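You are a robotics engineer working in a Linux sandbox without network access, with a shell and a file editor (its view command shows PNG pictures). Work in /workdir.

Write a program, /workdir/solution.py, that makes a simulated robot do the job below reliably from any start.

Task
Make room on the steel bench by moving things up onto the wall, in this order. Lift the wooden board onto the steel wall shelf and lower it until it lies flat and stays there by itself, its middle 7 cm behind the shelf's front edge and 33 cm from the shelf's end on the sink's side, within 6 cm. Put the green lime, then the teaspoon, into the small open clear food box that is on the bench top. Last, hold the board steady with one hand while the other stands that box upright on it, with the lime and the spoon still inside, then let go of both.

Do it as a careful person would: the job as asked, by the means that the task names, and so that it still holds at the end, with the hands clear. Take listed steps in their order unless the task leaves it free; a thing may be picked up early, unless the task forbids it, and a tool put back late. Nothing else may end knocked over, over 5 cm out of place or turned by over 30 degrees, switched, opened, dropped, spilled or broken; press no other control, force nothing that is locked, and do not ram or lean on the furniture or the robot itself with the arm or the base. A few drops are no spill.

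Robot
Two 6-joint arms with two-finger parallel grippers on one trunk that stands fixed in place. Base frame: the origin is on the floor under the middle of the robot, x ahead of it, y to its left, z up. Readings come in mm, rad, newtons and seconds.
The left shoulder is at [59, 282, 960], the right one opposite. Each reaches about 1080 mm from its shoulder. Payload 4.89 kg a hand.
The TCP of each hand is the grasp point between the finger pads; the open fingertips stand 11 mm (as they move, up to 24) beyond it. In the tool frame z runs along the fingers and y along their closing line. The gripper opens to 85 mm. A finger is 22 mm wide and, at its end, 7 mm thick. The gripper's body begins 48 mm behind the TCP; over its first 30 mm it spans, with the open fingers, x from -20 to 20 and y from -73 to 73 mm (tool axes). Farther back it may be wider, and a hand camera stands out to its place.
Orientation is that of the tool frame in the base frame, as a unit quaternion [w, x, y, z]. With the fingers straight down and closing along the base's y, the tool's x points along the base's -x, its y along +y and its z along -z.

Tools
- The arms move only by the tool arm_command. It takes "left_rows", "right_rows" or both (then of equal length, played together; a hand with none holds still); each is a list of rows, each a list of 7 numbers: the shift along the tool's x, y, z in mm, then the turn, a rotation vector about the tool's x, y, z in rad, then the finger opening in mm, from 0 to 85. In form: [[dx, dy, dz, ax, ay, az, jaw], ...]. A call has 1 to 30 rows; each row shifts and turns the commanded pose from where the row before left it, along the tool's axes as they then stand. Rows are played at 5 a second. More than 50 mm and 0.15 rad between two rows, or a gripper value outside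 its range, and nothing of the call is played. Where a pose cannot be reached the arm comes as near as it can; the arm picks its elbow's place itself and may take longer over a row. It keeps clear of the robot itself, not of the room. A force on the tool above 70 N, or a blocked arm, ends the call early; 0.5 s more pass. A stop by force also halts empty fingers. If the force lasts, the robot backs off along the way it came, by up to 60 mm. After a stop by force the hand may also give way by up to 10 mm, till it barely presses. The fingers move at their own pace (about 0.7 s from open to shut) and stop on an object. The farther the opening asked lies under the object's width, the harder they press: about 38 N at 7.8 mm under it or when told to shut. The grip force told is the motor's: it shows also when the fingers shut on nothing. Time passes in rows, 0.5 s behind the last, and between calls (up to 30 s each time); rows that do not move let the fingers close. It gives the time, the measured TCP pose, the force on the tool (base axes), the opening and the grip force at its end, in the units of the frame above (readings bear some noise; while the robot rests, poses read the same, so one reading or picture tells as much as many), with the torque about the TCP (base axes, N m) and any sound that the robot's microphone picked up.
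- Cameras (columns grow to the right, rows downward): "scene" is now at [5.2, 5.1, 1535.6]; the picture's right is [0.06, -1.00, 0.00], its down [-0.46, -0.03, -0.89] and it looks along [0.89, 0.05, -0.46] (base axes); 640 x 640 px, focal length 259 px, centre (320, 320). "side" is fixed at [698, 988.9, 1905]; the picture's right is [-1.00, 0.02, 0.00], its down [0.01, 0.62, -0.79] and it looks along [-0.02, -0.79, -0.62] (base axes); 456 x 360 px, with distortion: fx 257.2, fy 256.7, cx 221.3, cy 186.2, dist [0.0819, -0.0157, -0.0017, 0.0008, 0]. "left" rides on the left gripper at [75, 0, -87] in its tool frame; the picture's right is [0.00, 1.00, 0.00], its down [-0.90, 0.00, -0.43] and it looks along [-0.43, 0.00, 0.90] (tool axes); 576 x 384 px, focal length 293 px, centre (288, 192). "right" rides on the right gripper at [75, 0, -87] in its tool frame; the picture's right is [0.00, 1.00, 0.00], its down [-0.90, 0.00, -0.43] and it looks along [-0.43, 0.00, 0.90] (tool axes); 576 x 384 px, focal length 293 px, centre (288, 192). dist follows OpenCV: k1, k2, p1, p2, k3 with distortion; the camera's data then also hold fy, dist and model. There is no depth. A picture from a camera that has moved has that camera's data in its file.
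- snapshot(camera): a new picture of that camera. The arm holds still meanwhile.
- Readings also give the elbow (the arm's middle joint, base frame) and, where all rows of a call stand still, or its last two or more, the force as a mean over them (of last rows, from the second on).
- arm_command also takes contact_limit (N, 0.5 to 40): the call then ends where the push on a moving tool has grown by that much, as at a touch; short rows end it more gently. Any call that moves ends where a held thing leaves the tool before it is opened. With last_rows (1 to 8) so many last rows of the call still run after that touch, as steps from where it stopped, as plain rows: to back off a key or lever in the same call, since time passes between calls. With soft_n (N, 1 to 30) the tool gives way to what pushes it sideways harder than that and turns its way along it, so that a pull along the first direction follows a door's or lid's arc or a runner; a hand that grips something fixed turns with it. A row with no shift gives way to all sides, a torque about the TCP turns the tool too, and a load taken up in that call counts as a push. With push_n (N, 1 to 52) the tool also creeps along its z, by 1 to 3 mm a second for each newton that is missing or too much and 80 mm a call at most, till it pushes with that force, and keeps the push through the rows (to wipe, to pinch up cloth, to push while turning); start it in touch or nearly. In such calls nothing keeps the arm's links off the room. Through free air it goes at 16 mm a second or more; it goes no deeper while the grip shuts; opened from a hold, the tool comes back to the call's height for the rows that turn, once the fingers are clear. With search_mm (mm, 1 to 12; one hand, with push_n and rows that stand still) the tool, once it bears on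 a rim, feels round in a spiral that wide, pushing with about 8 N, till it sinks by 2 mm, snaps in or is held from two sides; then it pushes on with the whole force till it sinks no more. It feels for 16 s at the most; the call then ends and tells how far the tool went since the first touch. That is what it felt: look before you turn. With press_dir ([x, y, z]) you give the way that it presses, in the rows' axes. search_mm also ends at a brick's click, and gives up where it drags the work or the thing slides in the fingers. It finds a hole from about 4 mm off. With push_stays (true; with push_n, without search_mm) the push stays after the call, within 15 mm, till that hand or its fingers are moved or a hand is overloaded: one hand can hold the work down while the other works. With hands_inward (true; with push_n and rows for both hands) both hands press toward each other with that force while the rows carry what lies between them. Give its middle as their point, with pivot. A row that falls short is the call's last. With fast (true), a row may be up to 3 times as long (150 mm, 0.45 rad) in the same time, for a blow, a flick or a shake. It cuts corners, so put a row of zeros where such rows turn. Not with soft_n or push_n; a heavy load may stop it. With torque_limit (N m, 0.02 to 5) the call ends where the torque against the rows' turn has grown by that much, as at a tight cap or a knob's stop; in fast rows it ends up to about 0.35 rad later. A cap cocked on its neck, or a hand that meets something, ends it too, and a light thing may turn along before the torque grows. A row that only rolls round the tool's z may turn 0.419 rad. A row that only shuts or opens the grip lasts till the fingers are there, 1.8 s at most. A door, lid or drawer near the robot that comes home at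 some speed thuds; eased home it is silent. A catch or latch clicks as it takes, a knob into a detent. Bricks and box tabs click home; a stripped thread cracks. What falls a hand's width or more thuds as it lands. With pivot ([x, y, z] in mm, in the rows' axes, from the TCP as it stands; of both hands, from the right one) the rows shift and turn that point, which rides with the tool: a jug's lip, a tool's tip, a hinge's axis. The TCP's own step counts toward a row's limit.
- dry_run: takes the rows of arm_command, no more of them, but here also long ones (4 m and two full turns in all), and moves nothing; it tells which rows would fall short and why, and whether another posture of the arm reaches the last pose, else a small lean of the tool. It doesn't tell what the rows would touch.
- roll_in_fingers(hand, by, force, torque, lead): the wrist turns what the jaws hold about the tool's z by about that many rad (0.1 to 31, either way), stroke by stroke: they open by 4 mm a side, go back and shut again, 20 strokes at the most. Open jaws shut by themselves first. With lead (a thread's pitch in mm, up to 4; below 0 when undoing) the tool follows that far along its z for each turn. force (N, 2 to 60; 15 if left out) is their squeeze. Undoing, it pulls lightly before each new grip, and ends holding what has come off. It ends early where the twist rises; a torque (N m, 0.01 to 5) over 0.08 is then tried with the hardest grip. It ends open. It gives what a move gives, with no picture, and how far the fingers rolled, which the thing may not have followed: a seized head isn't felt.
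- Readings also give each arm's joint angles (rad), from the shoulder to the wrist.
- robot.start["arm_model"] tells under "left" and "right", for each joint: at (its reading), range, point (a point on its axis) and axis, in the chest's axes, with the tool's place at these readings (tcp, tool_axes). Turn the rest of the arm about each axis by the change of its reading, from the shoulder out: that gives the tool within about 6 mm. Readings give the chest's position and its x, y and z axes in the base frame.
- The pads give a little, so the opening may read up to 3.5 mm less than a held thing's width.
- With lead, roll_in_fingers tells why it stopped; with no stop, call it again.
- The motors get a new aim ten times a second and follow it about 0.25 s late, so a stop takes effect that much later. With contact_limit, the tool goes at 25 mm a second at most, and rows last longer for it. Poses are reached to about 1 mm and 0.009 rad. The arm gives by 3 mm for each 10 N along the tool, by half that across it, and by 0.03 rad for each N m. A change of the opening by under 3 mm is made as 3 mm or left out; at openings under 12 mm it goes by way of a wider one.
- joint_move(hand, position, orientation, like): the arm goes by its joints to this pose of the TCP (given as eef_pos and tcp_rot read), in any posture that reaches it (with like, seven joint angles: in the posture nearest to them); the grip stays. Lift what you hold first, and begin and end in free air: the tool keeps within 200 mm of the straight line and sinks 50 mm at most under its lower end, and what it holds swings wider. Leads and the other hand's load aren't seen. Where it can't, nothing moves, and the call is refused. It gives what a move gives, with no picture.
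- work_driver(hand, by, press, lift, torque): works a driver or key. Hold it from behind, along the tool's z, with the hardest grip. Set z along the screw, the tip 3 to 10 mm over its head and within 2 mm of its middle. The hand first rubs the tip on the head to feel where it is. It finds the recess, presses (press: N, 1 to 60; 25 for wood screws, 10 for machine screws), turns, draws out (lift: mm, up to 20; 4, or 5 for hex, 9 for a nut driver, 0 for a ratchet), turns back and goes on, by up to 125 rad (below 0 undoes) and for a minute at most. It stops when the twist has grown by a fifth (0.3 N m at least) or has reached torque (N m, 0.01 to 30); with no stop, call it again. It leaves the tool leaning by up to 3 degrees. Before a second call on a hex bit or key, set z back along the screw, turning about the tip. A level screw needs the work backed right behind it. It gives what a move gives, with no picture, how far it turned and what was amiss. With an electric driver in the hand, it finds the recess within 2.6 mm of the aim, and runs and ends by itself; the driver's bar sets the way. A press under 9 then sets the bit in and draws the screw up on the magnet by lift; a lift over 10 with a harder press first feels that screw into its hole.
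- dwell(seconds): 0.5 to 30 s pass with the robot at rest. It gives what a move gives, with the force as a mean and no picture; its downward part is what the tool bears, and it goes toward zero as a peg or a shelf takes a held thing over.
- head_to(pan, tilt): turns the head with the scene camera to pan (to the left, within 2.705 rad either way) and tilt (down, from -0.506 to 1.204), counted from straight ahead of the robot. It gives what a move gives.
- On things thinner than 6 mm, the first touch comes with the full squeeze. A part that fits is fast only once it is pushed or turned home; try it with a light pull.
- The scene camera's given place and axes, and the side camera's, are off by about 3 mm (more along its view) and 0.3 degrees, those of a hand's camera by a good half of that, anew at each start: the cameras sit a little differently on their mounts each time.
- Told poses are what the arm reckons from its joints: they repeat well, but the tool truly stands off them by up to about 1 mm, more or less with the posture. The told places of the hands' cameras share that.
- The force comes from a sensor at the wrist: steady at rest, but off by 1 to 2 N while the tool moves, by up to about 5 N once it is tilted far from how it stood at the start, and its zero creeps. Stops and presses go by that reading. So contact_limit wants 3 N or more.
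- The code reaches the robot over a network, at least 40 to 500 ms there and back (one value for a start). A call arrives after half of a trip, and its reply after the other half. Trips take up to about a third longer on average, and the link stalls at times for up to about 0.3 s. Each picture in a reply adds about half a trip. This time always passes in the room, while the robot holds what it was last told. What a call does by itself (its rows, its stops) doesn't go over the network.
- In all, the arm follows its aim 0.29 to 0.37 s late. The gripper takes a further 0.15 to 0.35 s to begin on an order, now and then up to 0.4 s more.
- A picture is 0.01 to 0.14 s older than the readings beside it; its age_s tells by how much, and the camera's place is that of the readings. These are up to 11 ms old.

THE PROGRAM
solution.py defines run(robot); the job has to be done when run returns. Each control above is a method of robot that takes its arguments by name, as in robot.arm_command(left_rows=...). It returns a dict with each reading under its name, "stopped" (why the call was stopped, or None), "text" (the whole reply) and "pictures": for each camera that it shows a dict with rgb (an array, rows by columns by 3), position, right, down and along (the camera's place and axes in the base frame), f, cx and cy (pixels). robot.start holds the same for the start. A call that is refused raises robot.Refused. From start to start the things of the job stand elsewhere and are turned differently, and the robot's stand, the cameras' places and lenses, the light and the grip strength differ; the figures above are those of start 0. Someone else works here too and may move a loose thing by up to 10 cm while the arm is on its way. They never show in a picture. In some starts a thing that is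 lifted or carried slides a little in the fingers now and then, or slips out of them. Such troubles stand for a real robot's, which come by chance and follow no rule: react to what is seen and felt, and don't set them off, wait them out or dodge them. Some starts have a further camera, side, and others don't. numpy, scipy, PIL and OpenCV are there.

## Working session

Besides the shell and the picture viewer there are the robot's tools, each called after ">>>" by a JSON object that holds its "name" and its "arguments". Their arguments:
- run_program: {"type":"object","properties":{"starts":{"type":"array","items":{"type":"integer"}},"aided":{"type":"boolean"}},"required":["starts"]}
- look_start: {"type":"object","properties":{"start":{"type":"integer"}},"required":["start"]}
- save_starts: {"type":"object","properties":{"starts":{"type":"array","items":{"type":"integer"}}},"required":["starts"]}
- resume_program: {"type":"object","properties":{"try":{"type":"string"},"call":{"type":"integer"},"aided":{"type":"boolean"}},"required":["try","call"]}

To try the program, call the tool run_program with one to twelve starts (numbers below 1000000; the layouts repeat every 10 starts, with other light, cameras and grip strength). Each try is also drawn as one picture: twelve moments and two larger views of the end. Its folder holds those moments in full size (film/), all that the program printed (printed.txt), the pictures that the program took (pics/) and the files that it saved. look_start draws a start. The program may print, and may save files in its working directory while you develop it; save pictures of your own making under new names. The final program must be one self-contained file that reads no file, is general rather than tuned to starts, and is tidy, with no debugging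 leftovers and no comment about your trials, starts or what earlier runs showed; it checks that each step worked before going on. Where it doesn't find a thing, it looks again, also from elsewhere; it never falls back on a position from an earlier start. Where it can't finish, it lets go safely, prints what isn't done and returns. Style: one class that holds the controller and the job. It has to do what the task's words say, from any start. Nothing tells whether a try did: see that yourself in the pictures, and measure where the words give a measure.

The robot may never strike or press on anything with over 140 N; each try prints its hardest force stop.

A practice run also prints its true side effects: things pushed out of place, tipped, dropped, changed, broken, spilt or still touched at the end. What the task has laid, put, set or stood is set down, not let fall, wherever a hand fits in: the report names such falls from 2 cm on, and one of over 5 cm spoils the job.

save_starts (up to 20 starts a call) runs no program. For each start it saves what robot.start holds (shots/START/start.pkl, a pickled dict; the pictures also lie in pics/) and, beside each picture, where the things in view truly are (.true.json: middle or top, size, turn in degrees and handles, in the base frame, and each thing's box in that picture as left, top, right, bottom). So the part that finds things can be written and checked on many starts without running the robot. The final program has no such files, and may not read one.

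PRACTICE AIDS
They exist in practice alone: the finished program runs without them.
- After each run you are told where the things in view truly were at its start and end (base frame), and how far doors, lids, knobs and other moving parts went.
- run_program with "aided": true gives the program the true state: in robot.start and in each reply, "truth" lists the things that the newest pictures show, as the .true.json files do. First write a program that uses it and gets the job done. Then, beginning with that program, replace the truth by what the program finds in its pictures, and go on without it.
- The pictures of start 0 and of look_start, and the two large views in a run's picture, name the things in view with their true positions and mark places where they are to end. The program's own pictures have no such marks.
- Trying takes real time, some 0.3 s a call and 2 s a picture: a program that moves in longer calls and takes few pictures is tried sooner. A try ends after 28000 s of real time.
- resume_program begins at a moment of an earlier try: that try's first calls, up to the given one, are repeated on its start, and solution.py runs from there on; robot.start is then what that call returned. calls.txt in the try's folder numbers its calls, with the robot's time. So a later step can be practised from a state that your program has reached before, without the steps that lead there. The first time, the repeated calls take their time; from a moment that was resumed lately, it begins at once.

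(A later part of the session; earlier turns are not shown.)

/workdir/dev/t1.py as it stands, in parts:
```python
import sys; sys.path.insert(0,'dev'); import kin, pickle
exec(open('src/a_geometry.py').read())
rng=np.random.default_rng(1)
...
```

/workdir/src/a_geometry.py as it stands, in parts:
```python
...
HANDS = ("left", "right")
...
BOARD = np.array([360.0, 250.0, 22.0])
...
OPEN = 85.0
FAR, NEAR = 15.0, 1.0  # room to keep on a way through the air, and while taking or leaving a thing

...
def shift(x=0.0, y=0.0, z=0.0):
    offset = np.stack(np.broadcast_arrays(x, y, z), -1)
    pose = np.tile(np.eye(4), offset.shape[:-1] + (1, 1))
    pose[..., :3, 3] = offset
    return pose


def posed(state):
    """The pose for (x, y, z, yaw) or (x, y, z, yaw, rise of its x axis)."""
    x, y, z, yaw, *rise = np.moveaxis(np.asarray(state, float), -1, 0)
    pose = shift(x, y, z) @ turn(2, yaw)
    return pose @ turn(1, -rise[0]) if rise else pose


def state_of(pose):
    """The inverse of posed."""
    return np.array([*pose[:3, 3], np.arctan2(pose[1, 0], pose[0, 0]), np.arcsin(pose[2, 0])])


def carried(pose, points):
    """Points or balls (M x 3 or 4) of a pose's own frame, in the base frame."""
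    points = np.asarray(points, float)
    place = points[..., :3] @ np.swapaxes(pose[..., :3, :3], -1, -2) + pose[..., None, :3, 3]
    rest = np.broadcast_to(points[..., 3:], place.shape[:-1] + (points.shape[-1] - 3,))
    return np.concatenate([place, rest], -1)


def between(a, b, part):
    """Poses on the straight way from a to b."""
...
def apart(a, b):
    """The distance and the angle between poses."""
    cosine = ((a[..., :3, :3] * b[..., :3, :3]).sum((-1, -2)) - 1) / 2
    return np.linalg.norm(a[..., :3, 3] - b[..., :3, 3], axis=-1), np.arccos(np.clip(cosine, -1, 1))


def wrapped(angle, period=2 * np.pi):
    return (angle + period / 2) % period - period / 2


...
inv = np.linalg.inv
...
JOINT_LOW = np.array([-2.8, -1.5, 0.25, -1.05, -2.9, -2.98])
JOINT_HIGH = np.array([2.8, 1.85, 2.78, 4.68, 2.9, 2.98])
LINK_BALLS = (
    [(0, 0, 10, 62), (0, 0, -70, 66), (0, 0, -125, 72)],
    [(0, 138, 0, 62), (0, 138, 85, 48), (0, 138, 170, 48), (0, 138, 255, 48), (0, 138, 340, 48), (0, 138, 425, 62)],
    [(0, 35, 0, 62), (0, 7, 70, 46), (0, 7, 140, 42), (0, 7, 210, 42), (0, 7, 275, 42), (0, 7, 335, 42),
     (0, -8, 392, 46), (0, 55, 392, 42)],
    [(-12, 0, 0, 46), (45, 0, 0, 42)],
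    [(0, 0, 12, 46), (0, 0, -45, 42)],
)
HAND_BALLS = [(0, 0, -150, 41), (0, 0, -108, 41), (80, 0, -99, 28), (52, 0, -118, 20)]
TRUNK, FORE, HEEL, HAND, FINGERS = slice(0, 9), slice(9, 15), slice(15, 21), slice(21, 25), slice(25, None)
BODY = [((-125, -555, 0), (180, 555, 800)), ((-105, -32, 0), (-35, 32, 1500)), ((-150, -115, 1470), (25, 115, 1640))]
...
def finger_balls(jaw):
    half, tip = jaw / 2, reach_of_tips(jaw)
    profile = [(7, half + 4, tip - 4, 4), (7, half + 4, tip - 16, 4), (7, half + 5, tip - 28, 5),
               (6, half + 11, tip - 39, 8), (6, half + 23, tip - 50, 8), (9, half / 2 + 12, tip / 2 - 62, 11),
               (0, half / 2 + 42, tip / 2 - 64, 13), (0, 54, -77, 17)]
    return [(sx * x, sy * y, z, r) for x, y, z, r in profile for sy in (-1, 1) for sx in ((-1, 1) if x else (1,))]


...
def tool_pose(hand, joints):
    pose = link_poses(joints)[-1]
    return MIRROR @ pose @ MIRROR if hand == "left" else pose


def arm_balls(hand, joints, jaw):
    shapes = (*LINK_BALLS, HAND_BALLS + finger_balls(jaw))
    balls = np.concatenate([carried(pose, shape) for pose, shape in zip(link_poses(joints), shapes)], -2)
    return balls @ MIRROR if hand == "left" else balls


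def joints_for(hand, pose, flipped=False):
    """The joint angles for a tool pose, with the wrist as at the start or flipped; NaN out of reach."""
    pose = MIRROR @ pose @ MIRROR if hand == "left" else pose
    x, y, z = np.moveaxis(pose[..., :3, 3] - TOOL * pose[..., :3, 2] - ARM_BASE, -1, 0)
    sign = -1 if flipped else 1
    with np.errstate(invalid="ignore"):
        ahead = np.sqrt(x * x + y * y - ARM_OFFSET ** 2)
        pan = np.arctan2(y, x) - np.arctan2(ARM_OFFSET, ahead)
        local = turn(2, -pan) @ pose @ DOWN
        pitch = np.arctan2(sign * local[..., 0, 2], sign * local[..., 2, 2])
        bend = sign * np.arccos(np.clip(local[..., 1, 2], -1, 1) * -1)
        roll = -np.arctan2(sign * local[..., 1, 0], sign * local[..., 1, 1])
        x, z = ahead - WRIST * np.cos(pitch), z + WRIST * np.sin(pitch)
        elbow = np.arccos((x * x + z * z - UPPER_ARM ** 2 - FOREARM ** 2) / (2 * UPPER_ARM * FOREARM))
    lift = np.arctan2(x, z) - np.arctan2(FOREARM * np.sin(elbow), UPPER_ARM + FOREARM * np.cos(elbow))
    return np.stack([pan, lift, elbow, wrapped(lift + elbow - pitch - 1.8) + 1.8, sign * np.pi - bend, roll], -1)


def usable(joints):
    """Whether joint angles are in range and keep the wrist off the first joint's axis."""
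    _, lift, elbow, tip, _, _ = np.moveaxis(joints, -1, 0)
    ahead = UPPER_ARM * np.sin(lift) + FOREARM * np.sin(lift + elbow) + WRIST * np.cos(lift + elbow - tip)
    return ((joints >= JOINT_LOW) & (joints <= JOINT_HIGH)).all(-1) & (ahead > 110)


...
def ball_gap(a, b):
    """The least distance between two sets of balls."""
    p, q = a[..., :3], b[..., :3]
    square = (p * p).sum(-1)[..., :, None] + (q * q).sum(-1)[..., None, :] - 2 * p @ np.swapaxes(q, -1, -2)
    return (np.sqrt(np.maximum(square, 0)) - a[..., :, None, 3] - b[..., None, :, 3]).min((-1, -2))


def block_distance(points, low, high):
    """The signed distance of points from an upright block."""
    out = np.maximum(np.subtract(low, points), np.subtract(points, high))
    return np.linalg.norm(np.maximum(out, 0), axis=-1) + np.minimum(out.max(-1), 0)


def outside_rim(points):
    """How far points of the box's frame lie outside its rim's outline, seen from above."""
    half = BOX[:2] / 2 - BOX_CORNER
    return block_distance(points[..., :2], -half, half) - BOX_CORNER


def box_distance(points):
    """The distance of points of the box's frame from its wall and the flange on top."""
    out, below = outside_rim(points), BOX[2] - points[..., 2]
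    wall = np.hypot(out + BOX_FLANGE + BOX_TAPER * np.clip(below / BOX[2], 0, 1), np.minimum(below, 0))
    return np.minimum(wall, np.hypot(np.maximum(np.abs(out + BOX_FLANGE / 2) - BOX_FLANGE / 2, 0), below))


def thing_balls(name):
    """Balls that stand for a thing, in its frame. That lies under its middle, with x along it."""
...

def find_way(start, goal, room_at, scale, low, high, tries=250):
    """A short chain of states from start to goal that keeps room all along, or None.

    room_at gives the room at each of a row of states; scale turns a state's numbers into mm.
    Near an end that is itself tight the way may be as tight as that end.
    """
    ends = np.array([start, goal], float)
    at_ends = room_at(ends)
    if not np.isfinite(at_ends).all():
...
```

View /workdir/start0/pics/000_scene.png

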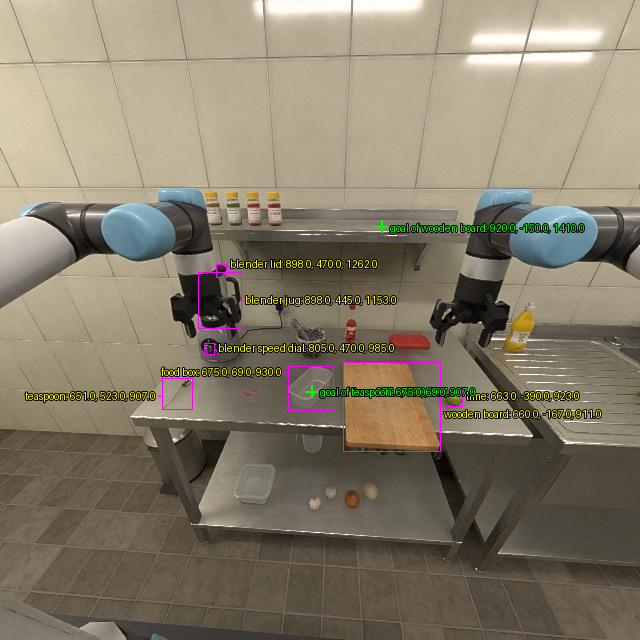

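```bash
cd /workdir; python -c "
import pickle,numpy as np
from PIL import Image
d=pickle.load(open('runs/006_start104/data.pkl','rb'))
print(d.keys())
for t in d['truth']: print(t)
c=d['head_bench']; print({k:(v if k!='rgb' and k!='truth' else None) for k,v in c.items()})
ims=[d['head_bench']['rgb'],d['head_shelf']['rgb']]
Image.fromarray(np.hstack(ims)).save('dev/m0.png')
"
```

```text
dict_keys(['start_scene', 'start_left', 'start_right', 'truth', 'head_bench', 'head_shelf', 'l0', 'r0', 'l1', 'r1', 'shelf_low', 'shelf_mid', 'shelf_high', 'food box', 'teaspoon'])
wooden board
wall shelf top
lime
food box
teaspoon
board
blender lid
blender jug
chilli jar
paprika jar
pestle
oregano jar
blender drive
lid
blender speed dial
{'position': array([-3.0000e+00,  1.0000e-01,  1.5122e+03]), 'right': array([ 0.0013, -1.    ,  0.    ]), 'down': array([-0.6801, -0.0009, -0.7331]), 'along': array([ 0.7331,  0.0009, -0.6801]), 'f': 264.5, 'cx': 320.0, 'cy': 320.0, 'age_s': 0.053, 'rgb': None, 'truth': None, 'state': {'stopped': None, 'taken': ''}}
```

View /workdir/dev/m0.png

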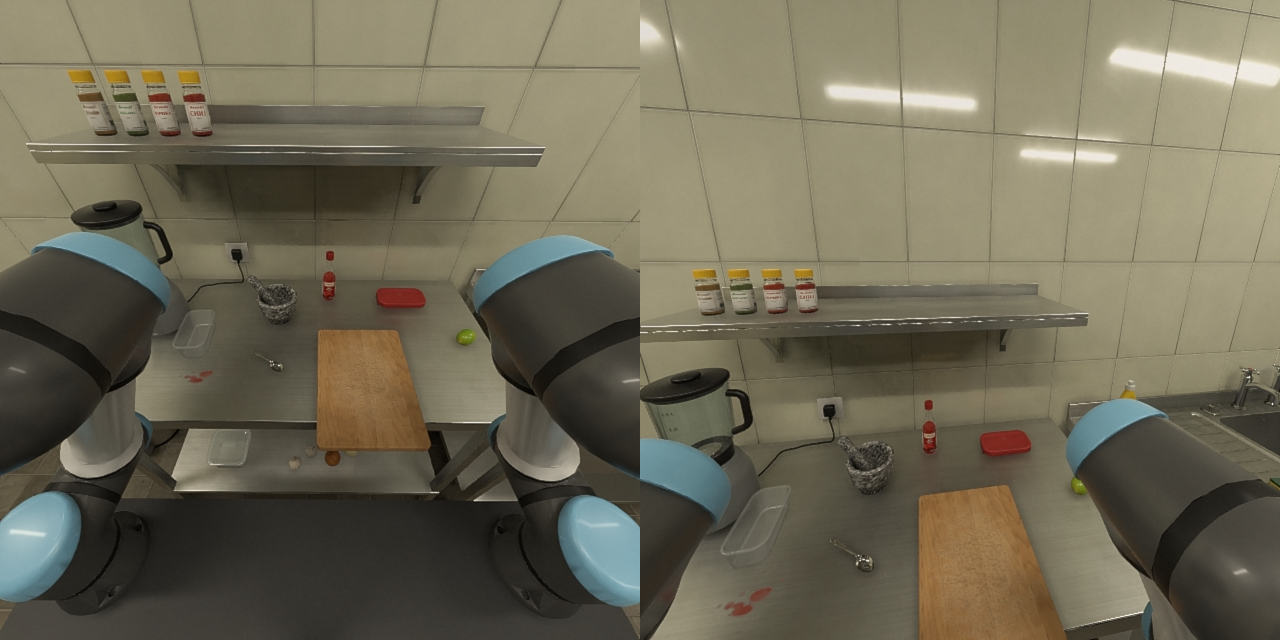

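```bash
cd /workdir; python - <<'E'
import re
s=open('src/a_geometry.py').read()
s=s.replace("bend = sign * np.arccos(np.clip(local[..., 1, 2], -1, 1) * -1)","bend = sign * np.arccos(np.clip(-local[..., 1, 2], -1, 1))")
s=s.replace("return np.stack([pan, lift, elbow, wrapped(lift + elbow - pitch - 1.8) + 1.8, sign * np.pi - bend, roll], -1)","return np.stack([wrapped(pan), lift, elbow, wrapped(lift + elbow - pitch - 1.8) + 1.8, bend, roll], -1)")
s=s.replace("""     (0, -8, 392, 46), (0, 55, 392, 42)],
    [(-12, 0, 0, 46), (45, 0, 0, 42)],
    [(0, 0, 12, 46), (0, 0, -45, 42)],""","""     (0, -14, 392, 48), (0, 55, 392, 42)],
    [(-20, 0, 0, 48), (40, 0, 0, 42)],
    [(0, 0, 18, 48), (0, 0, -42, 42)],""")
s=s.replace("[(0, 35, 0, 62), (0, 7, 70, 46)","[(0, 25, 0, 66), (0, 7, 70, 46)").replace("(0, 138, 425, 62)]","(0, 142, 425, 66)]")
s=s.replace("(80, 0, -99, 28), (52, 0, -118, 20)]","(80, 0, -99, 28), (52, 0, -118, 20), (-38, 0, -118, 20)]")
s=s.replace("slice(21, 25), slice(25, None)","slice(21, 26), slice(26, None)")
open('src/a_geometry.py','w').write(s)
E
python dev/t1.py
python - <<'E'
import pickle,numpy as np,sys
sys.path.insert(0,'/workdir/dev')
exec(open('/workdir/src/a_geometry.py').read())
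print(sum(len(b) for b in LINK_BALLS), len(finger_balls(85)))
for s in (0,2,5,13):
    d=pickle.load(open(f'/workdir/shots/{s}/start.pkl','rb'))
    for h in HANDS:
        q=np.delete(d[h+'_joint angles'],2); print(s,h,q,(tool_pose(h,q)[:3,3]-d[h+'_eef_pos']).round(1), d[h+'_tcp_rot'])
print({k:v for k,v in d.items() if k not in('pictures','arm_model','text')})
d=pickle.load(open('/workdir/runs/006_start104/data.pkl','rb'))
for k,t in d['truth'].items(): print(k,t)
E
```

```text
0.0 1.1102230246251565e-16 1.4400258763203055e-11
0.0 1.1102230246251565e-16 8.304468224196171e-14
[[ 0. -0.  1.  0.]
 [ 1.  0.  0.  0.]
 [-0.  1.  0.  0.]
 [ 0.  0.  0.  1.]]
21 28
0 left [ 0.009 -0.066  1.412  1.346  1.571  0.009] [-0.2 -0.3 -0.2] [0.0, 0.0, 1.0, 0.0]
0 right [ 0.009 -0.066  1.412  1.346  1.571  0.009] [-0.1 -0.2 -0.2] [0.0, 0.0, 1.0, 0.0]
2 left [ 0.012 -0.361  1.635  1.274  1.571  0.012] [-0.2  0.1  0.3] [0.0, 0.0, 1.0, 0.0]
2 right [ 0.012 -0.36   1.637  1.276  1.571  0.012] [-0.1 -0.5 -0.3] [0.0, 0.0, 1.0, 0.0]
5 left [ 0.009 -0.066  1.412  1.344  1.571  0.009] [0.3 0.1 0.1] [-0.001, 0.0, 1.0, 0.0]
5 right [ 0.009 -0.066  1.412  1.347  1.571  0.009] [0.2 0.  0.2] [0.0, 0.0, 1.0, 0.0]
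13 left [ 0.009 -0.066  1.412  1.347  1.569  0.01 ] [-0.2 -0.6 -0.3] [0.001, -0.001, 1.0, -0.001]
13 right [ 0.009 -0.066  1.414  1.346  1.571  0.009] [ 0.3 -0.1 -0.5] [0.0, 0.0, 1.0, 0.0]
{'stopped': None, 'clock': 0.0, 'left_eef_pos': [513.3, 282.1, 1229.9], 'left_tcp_rot': [0.001, -0.001, 1.0, -0.001], 'left_wrist_force': [0.0, 0.0, 0.0], 'left_moment': [0.0, 0.0, 0.0], 'left_gripper_width': 85.2, 'left_grasp_force': 0.1, 'left_joint angles': [0.009, -0.066, 0.0, 1.412, 1.347, 1.569, 0.01], 'left_elbow': [31.9, 413.0, 1383.9], 'right_eef_pos': [512.3, -281.9, 1229.0], 'right_tcp_rot': [0.0, 0.0, 1.0, 0.0], 'right_wrist_force': [0.0, 0.0, 0.0], 'right_moment': [0.0, 0.0, 0.0], 'right_gripper_width': 85.2, 'right_grasp_force': 0.0, 'right_joint angles': [0.009, -0.066, 0.0, 1.414, 1.346, 1.571, 0.009], 'right_elbow': [32.1, -413.2, 1384.0], 'chest position': [-0.0, -0.0, 960.0], 'chest axes': [[1.0, 0.0, 0.0], [0.0, 1.0, 0.0], [0.0, 0.0, 1.0]], 'head pan, tilt': [0.099, 0.665]}
wooden board {'name': 'wooden board', 'centre': [410.0, -117.0, 911.0], 'size': [360.0, 250.0, 22.0], 'yaw': 180.0, 'tilt': 0, 'foot_top_z': [900.0, 922.0]}
wall shelf top {'name': 'wall shelf top', 'top': [746.0, 70.0, 1410.0], 'size': [992.0, 288.0], 'yaw': -90.0}
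lime {'name': 'lime', 'centre': [560.0, -446.0, 923.0], 'size': [59.0, 48.0, 46.0], 'yaw': -57.0, 'tilt': 0, 'foot_top_z': [900.0, 946.0]}
food box {'name': 'food box', 'centre': [557.0, 372.0, 930.0], 'size': [162.0, 90.0, 61.0], 'yaw': -177.0, 'tilt': 0, 'foot_top_z': [900.0, 961.0]}
teaspoon {'name': 'teaspoon', 'centre': [481.0, 157.0, 907.0], 'size': [140.0, 29.0, 14.0], 'yaw': -129.0, 'tilt': 0, 'foot_top_z': [900.0, 914.0], 'handles': [[493.0, 172.0, 907.0]]}
board {'name': 'board', 'top': [410.0, -117.0, 922.0], 'size': [331.0, 225.0], 'yaw': 180.0}
blender lid {'name': 'blender lid', 'centre': [648.0, 520.0, 1262.0], 'size': [148.0, 144.0, 39.0], 'yaw': -90.0, 'tilt': 0, 'foot_top_z': [1243.0, 1282.0], 'handles': [[648.0, 520.0, 1276.0]]}
blender jug {'name': 'blender jug', 'centre': [648.0, 495.0, 1153.0], 'size': [190.0, 136.0, 205.0], 'yaw': -90.0, 'tilt': 0, 'foot_top_z': [1050.0, 1255.0], 'handles': [[648.0, 412.0, 1177.0]]}
chilli jar {'name': 'chilli jar', 'centre': [698.0, 260.0, 1460.0], 'size': [43.0, 43.0, 100.0], 'yaw': -69.0, 'tilt': 0, 'foot_top_z': [1410.0, 1510.0]}
paprika jar {'name': 'paprika jar', 'centre': [698.0, 330.0, 1460.0], 'size': [43.0, 43.0, 100.0], 'yaw': -76.0, 'tilt': 0, 'foot_top_z': [1410.0, 1510.0]}
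pestle {'name': 'pestle', 'centre': [675.0, 174.0, 994.0], 'size': [151.0, 39.0, 39.0], 'yaw': -94.0, 'tilt': 60, 'foot_top_z': [918.0, 1069.0], 'handles': [[676.0, 192.0, 1018.0]]}
oregano jar {'name': 'oregano jar', 'centre': [698.0, 400.0, 1460.0], 'size': [43.0, 43.0, 100.0], 'yaw': -83.0, 'tilt': 0, 'foot_top_z': [1410.0, 1510.0]}
blender drive {'name': 'blender drive', 'centre': [648.0, 520.0, 1046.0], 'moves': 'turns', 'axis': [0.0, 0.0, 1.0], 'pivot': [648.0, 520.0, 1051.0], 'now': -0.0, 'shut_open': [0.0, 180.0]}
lid {'name': 'lid', 'centre': [698.0, 330.0, 1504.0], 'size': [39.0, 39.0, 18.0], 'yaw': -76.0, 'tilt': 0, 'foot_top_z': [1495.0, 1513.0]}
blender speed dial {'name': 'blender speed dial', 'centre': [555.0, 520.0, 985.0], 'handles': [[556.0, 520.0, 985.0]], 'moves': 'turns', 'axis': [1.0, 0.0, -0.06], 'pivot': [567.0, 520.0, 984.0], 'now': 0.0, 'shut_open': [0.0, 120.0]}
```

```bash
cd /workdir; python - <<'E'
s=open('src/a_geometry.py').read()
s=s.replace("[(0, 138, 0, 62), (0, 138, 85, 48)","[(0, 142, 0, 66), (0, 138, 85, 48)")
s=s.replace("LINK_BALLS = (","""JOINT_SCALE = np.array([450.0, 500.0, 400.0, 300.0, 250.0, 100.0])  # about how far a rad moves the hand
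REST = np.array([-0.75, -0.45, 1.65, 1.2, np.pi / 2, 0.0])
LINK_BALLS = (""")
s=s.replace('''def find_way(''','''def thing_distance(name, points):
    """The distance of points of a thing's frame from it."""
    if name == "board":
        return block_distance(points, BOARD * (-0.5, -0.5, 0), BOARD * (0.5, 0.5, 1))
    if name == "box":
        return box_distance(points)
    balls = thing_balls(name)
    return (np.linalg.norm(points[..., None, :] - balls[:, :3], axis=-1) - balls[:, 3]).min(-1)


def find_way(''')
open('src/a_geometry.py','w').write(s)
E
cat > src/c_control.py <<'E'


class Job:
    """The controller of both arms, and the job. A step that goes wrong raises RuntimeError."""

    def __init__(self, robot):
        self.robot, self.reading = robot, robot.start
        self.aim = {hand: self.pose(hand) for hand in HANDS}  # the commanded poses
        self.jaw = {hand: OPEN for hand in HANDS}
        self.held = {}  # for a hand that holds a thing: its name, and the tool's pose in its frame
        self.place = {}  # the poses of the things of the job, as last seen or left
        self.shelf = np.eye(4)  # on the shelf's top at the front corner toward the sink, x toward the wall
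        self.bench = None  # the bench top's front corner toward the sink, in the shelf's frame
        self.clutter = None  # points of the other things on the bench
        x, _, z = self.aim["right"][:3, 3]
        self.blocks = [((x + 90, -ROOM, 0), (ROOM, ROOM, ROOM)), ((250, -ROOM, 0), (ROOM, ROOM, z - 90))]

    # ------------------------------------------------------------ readings

    def pose(self, hand):
        pose = shift(*self.reading[hand + "_eef_pos"])
        pose[:3, :3] = Rotation.from_quat(np.roll(self.reading[hand + "_tcp_rot"], -1)).as_matrix()
        return pose

    def joints(self, hand):
        return np.delete(self.reading[hand + "_joint angles"], 2)

    def flipped(self, hand):
        return self.joints(hand)[4] < 0

    def width(self, hand):
        return self.reading[hand + "_gripper_width"]

    def force(self, hand):
        return np.array(self.reading[hand + "_wrist_force"])

    def holders(self, name):
        return {hand: grip for hand, (thing, grip) in self.held.items() if thing == name}

    # ------------------------------------------------------------ room to move

    def surroundings(self, balls, skip):
        """The gaps between balls and each block of furniture, the clutter and each thing of the job."""
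        points = balls[..., :3]
        local = carried(inv(self.shelf), points)
        away = [block_distance(local, *block) for block in self.blocks]
        away += [thing_distance(name, carried(inv(pose), points))
                 for name, pose in self.place.items() if name not in skip]
        if self.clutter:
            away.append(self.clutter.query(points, distance_upper_bound=150)[0] - CELL / 2)
        return [(each - balls[..., 3]).min(-1) for each in away]

    def gaps(self, joints, jaw=None, name=None, poses=None):
        """All gaps that matter with hands at these joint angles, the named thing moving along at these poses."""
        possible = np.all([usable(angles) for angles in joints.values()], 0)
        arms = {hand: arm_balls(hand, joints[hand][possible], jaw or self.jaw[hand]) if hand in joints
                else arm_balls(hand, self.joints(hand), self.jaw[hand]) for hand in HANDS}
        gaps = [ball_gap(*arms.values()) - ARMS_APART]
        for hand, angles in joints.items():
            trunk, fore, heel, wrist, fingers = (arms[hand][:, part] for part in (TRUNK, FORE, HEEL, HAND, FINGERS))
            tool = np.concatenate([wrist, fingers], 1)
            gaps += [15 + 150 * np.minimum(angles - JOINT_LOW, JOINT_HIGH - angles)[possible].min(-1),
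                     ball_gap(tool, np.concatenate([trunk, fore], 1)) - 10, ball_gap(heel, trunk) - 10,
                     body_gap(arms[hand][:, 5:]) - 10]
            gaps += self.surroundings(fingers, [name]) + self.surroundings(arms[hand][:, :FINGERS.start], [name])
        if poses is not None:
            load = carried(poses[possible], thing_balls(name))
            gaps += self.surroundings(load, [name]) + [body_gap(load)]
            gaps += [ball_gap(load, arms[hand][..., :HAND.start if hand in joints else None, :]) for hand in HANDS]
        result = np.full(possible.shape + (len(gaps),), -np.inf)
        result[possible] = np.stack(gaps, -1)
        return result

    def strain(self, hand, poses, flipped, jaw, name=None):
        """How cramped a hand is at these poses: 0 with room all round, endless where it can't be."""
        gaps = self.gaps({hand: joints_for(hand, poses, flipped)}, jaw, name)
        return np.where(gaps.min(-1) > NEAR, (np.clip(30 - gaps, 0, 30) ** 2).sum(-1) / 30, np.inf)

    # ------------------------------------------------------------ moves

    def play(self, ways, **options):
        """Lead hands through equally long lists of poses; tells whether they came to the end."""
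        for first in range(0, max(map(len, ways.values())), 30):
            rows = {}
            for hand, way in ways.items():
                poses = np.array([self.aim[hand], *way[first:first + 30]])
                steps = inv(poses[:-1]) @ poses[1:]
                twists = Rotation.from_matrix(steps[:, :3, :3]).as_rotvec()
                rows[hand + "_rows"] = np.c_[steps[:, :3, 3], twists, np.full(len(steps), self.jaw[hand])].tolist()
                self.aim[hand] = poses[-1]
            self.reading = self.robot.arm_command(**rows, **options)
            errors = {hand: np.hypot(*(apart(self.aim[hand], self.pose(hand)) * np.array([1, 150]))) for hand in ways}
            short = self.reading["stopped"] or max(errors.values()) > 25
            for hand in ways:
                if short or (errors[hand] > 4 and hand not in self.held):
                    self.aim[hand] = self.pose(hand)
            if short:
                return False
        return True

    def lead(self, poses_at, pace, **options):
        """Start and end a move gently. poses_at gives the hands' poses at parts of it, from 0 to 1."""
        steps = [apart(poses[:-1], poses[1:]) for poses in poses_at(np.linspace(0, 1, 41)).values()]
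        longest = max(np.hypot(length, 330 * angle).max() for length, angle in steps)
        part = np.linspace(0, 1, int(60 * longest / pace) + 3)[1:]
        return self.play(poses_at(part * part * (3 - 2 * part)), **options)

    def glide(self, hand, pose, pace=25, **options):
        start = self.aim[hand]
        return self.lead(lambda part: {hand: between(start, pose, part)}, pace, **options)

    def set_jaw(self, hand, opening):
        self.jaw[hand] = opening
        self.play({hand: [self.aim[hand]] * 5})

    def travel(self, hand, goal):
        """Take an empty hand round whatever is in the way to these joint angles."""
        for _ in range(3):
            way = find_way(self.joints(hand), goal, lambda angles: self.gaps({hand: angles}).min(-1),
                           JOINT_SCALE, JOINT_LOW, JOINT_HIGH)
            if way is None:
                break
            if all(self.swing(hand, a, b) for a, b in zip(way, way[1:])):
                return
        raise RuntimeError(f"the {hand} arm found no way")

    def swing(self, hand, start, end):
        """Move an arm along a straight line of joint angles; tells whether it got there."""
        self.lead(lambda part: {hand: tool_pose(hand, start + part[:, None] * (end - start))}, 45)
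        return np.abs(self.joints(hand) - end).max() < 0.15

    def reach(self, hand, pose, flipped):
        self.travel(hand, joints_for(hand, pose, flipped))
        self.glide(hand, pose)

    def move_held(self, name, poses_at, pace, **options):
        """Move a held thing through the poses that poses_at gives at parts of the move."""
        grips = self.holders(name)
        arrived = self.lead(lambda part: {hand: poses_at(part) @ grips[hand] for hand in grips}, pace, **options)
        self.place[name] = next(self.aim[hand] @ inv(grips[hand]) for hand in grips)
        return arrived

    def shove(self, name, pose, pace=15, **options):
        start = self.place[name]
        return self.move_held(name, lambda part: between(start, pose, part), pace, **options)

    def carry(self, name, goal, tilt=(0, 0)):
        """Carry a held thing round whatever is in the way; tilt bounds the rise of its long axis."""
        grips = self.holders(name)

        def room_at(states):
            poses = posed(states)
            joints = {hand: joints_for(hand, poses @ grips[hand], self.flipped(hand)) for hand in grips}
            return self.gaps(joints, 22, name, poses).min(-1)

        start, end = state_of(self.place[name]), state_of(goal)
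        rolls = [joints_for(hand, goal @ grip, self.flipped(hand)) - self.joints(hand) for hand, grip in grips.items()]
        end[3] = start[3] + wrapped(end[3] - start[3])
        low, high = [-ROOM] * 4 + [tilt[0]], [ROOM] * 4 + [tilt[1]]
        for yaw in (end[3], end[3] - 2 * np.pi * np.sign(end[3] - start[3])):
            way = find_way(start, np.r_[end[:3], yaw, end[4]], room_at, np.array([1, 1, 1, 300, 300]), low, high)
            if way is not None:
                break
        else:
            raise RuntimeError(f"there is no way to carry the {name}")
        for a, b in zip(way, way[1:]):
            if not self.move_held(name, lambda part: posed(a + part[:, None] * (b - a)), 30):
                raise RuntimeError(f"the {name} was not carried all the way")
E
python - <<'E'
s=open('/workdir/src/a_geometry.py').read()
s=s.replace('''def outside_rim(''','''def body_gap(balls):
    return np.min([(block_distance(balls[..., :3], *block) - balls[..., 3]).min(-1) for block in BODY], 0)


def outside_rim(''')
s=s.replace('''FAR, NEAR = 15.0, 1.0''','''ROOM = 3000.0  # farther than the robot reaches
CELL = 10.0  # of the clutter's map
ARMS_APART = 25.0
FAR, NEAR = 15.0, 1.0''')
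open('/workdir/src/a_geometry.py','w').write(s)
s=open('/workdir/src/c_control.py').read()
s=s.replace("        rolls = [joints_for(hand, goal @ grip, self.flipped(hand)) - self.joints(hand) for hand, grip in grips.items()]\n","")
open('/workdir/src/c_control.py','w').write(s)
E
```

```text
(no output)
```

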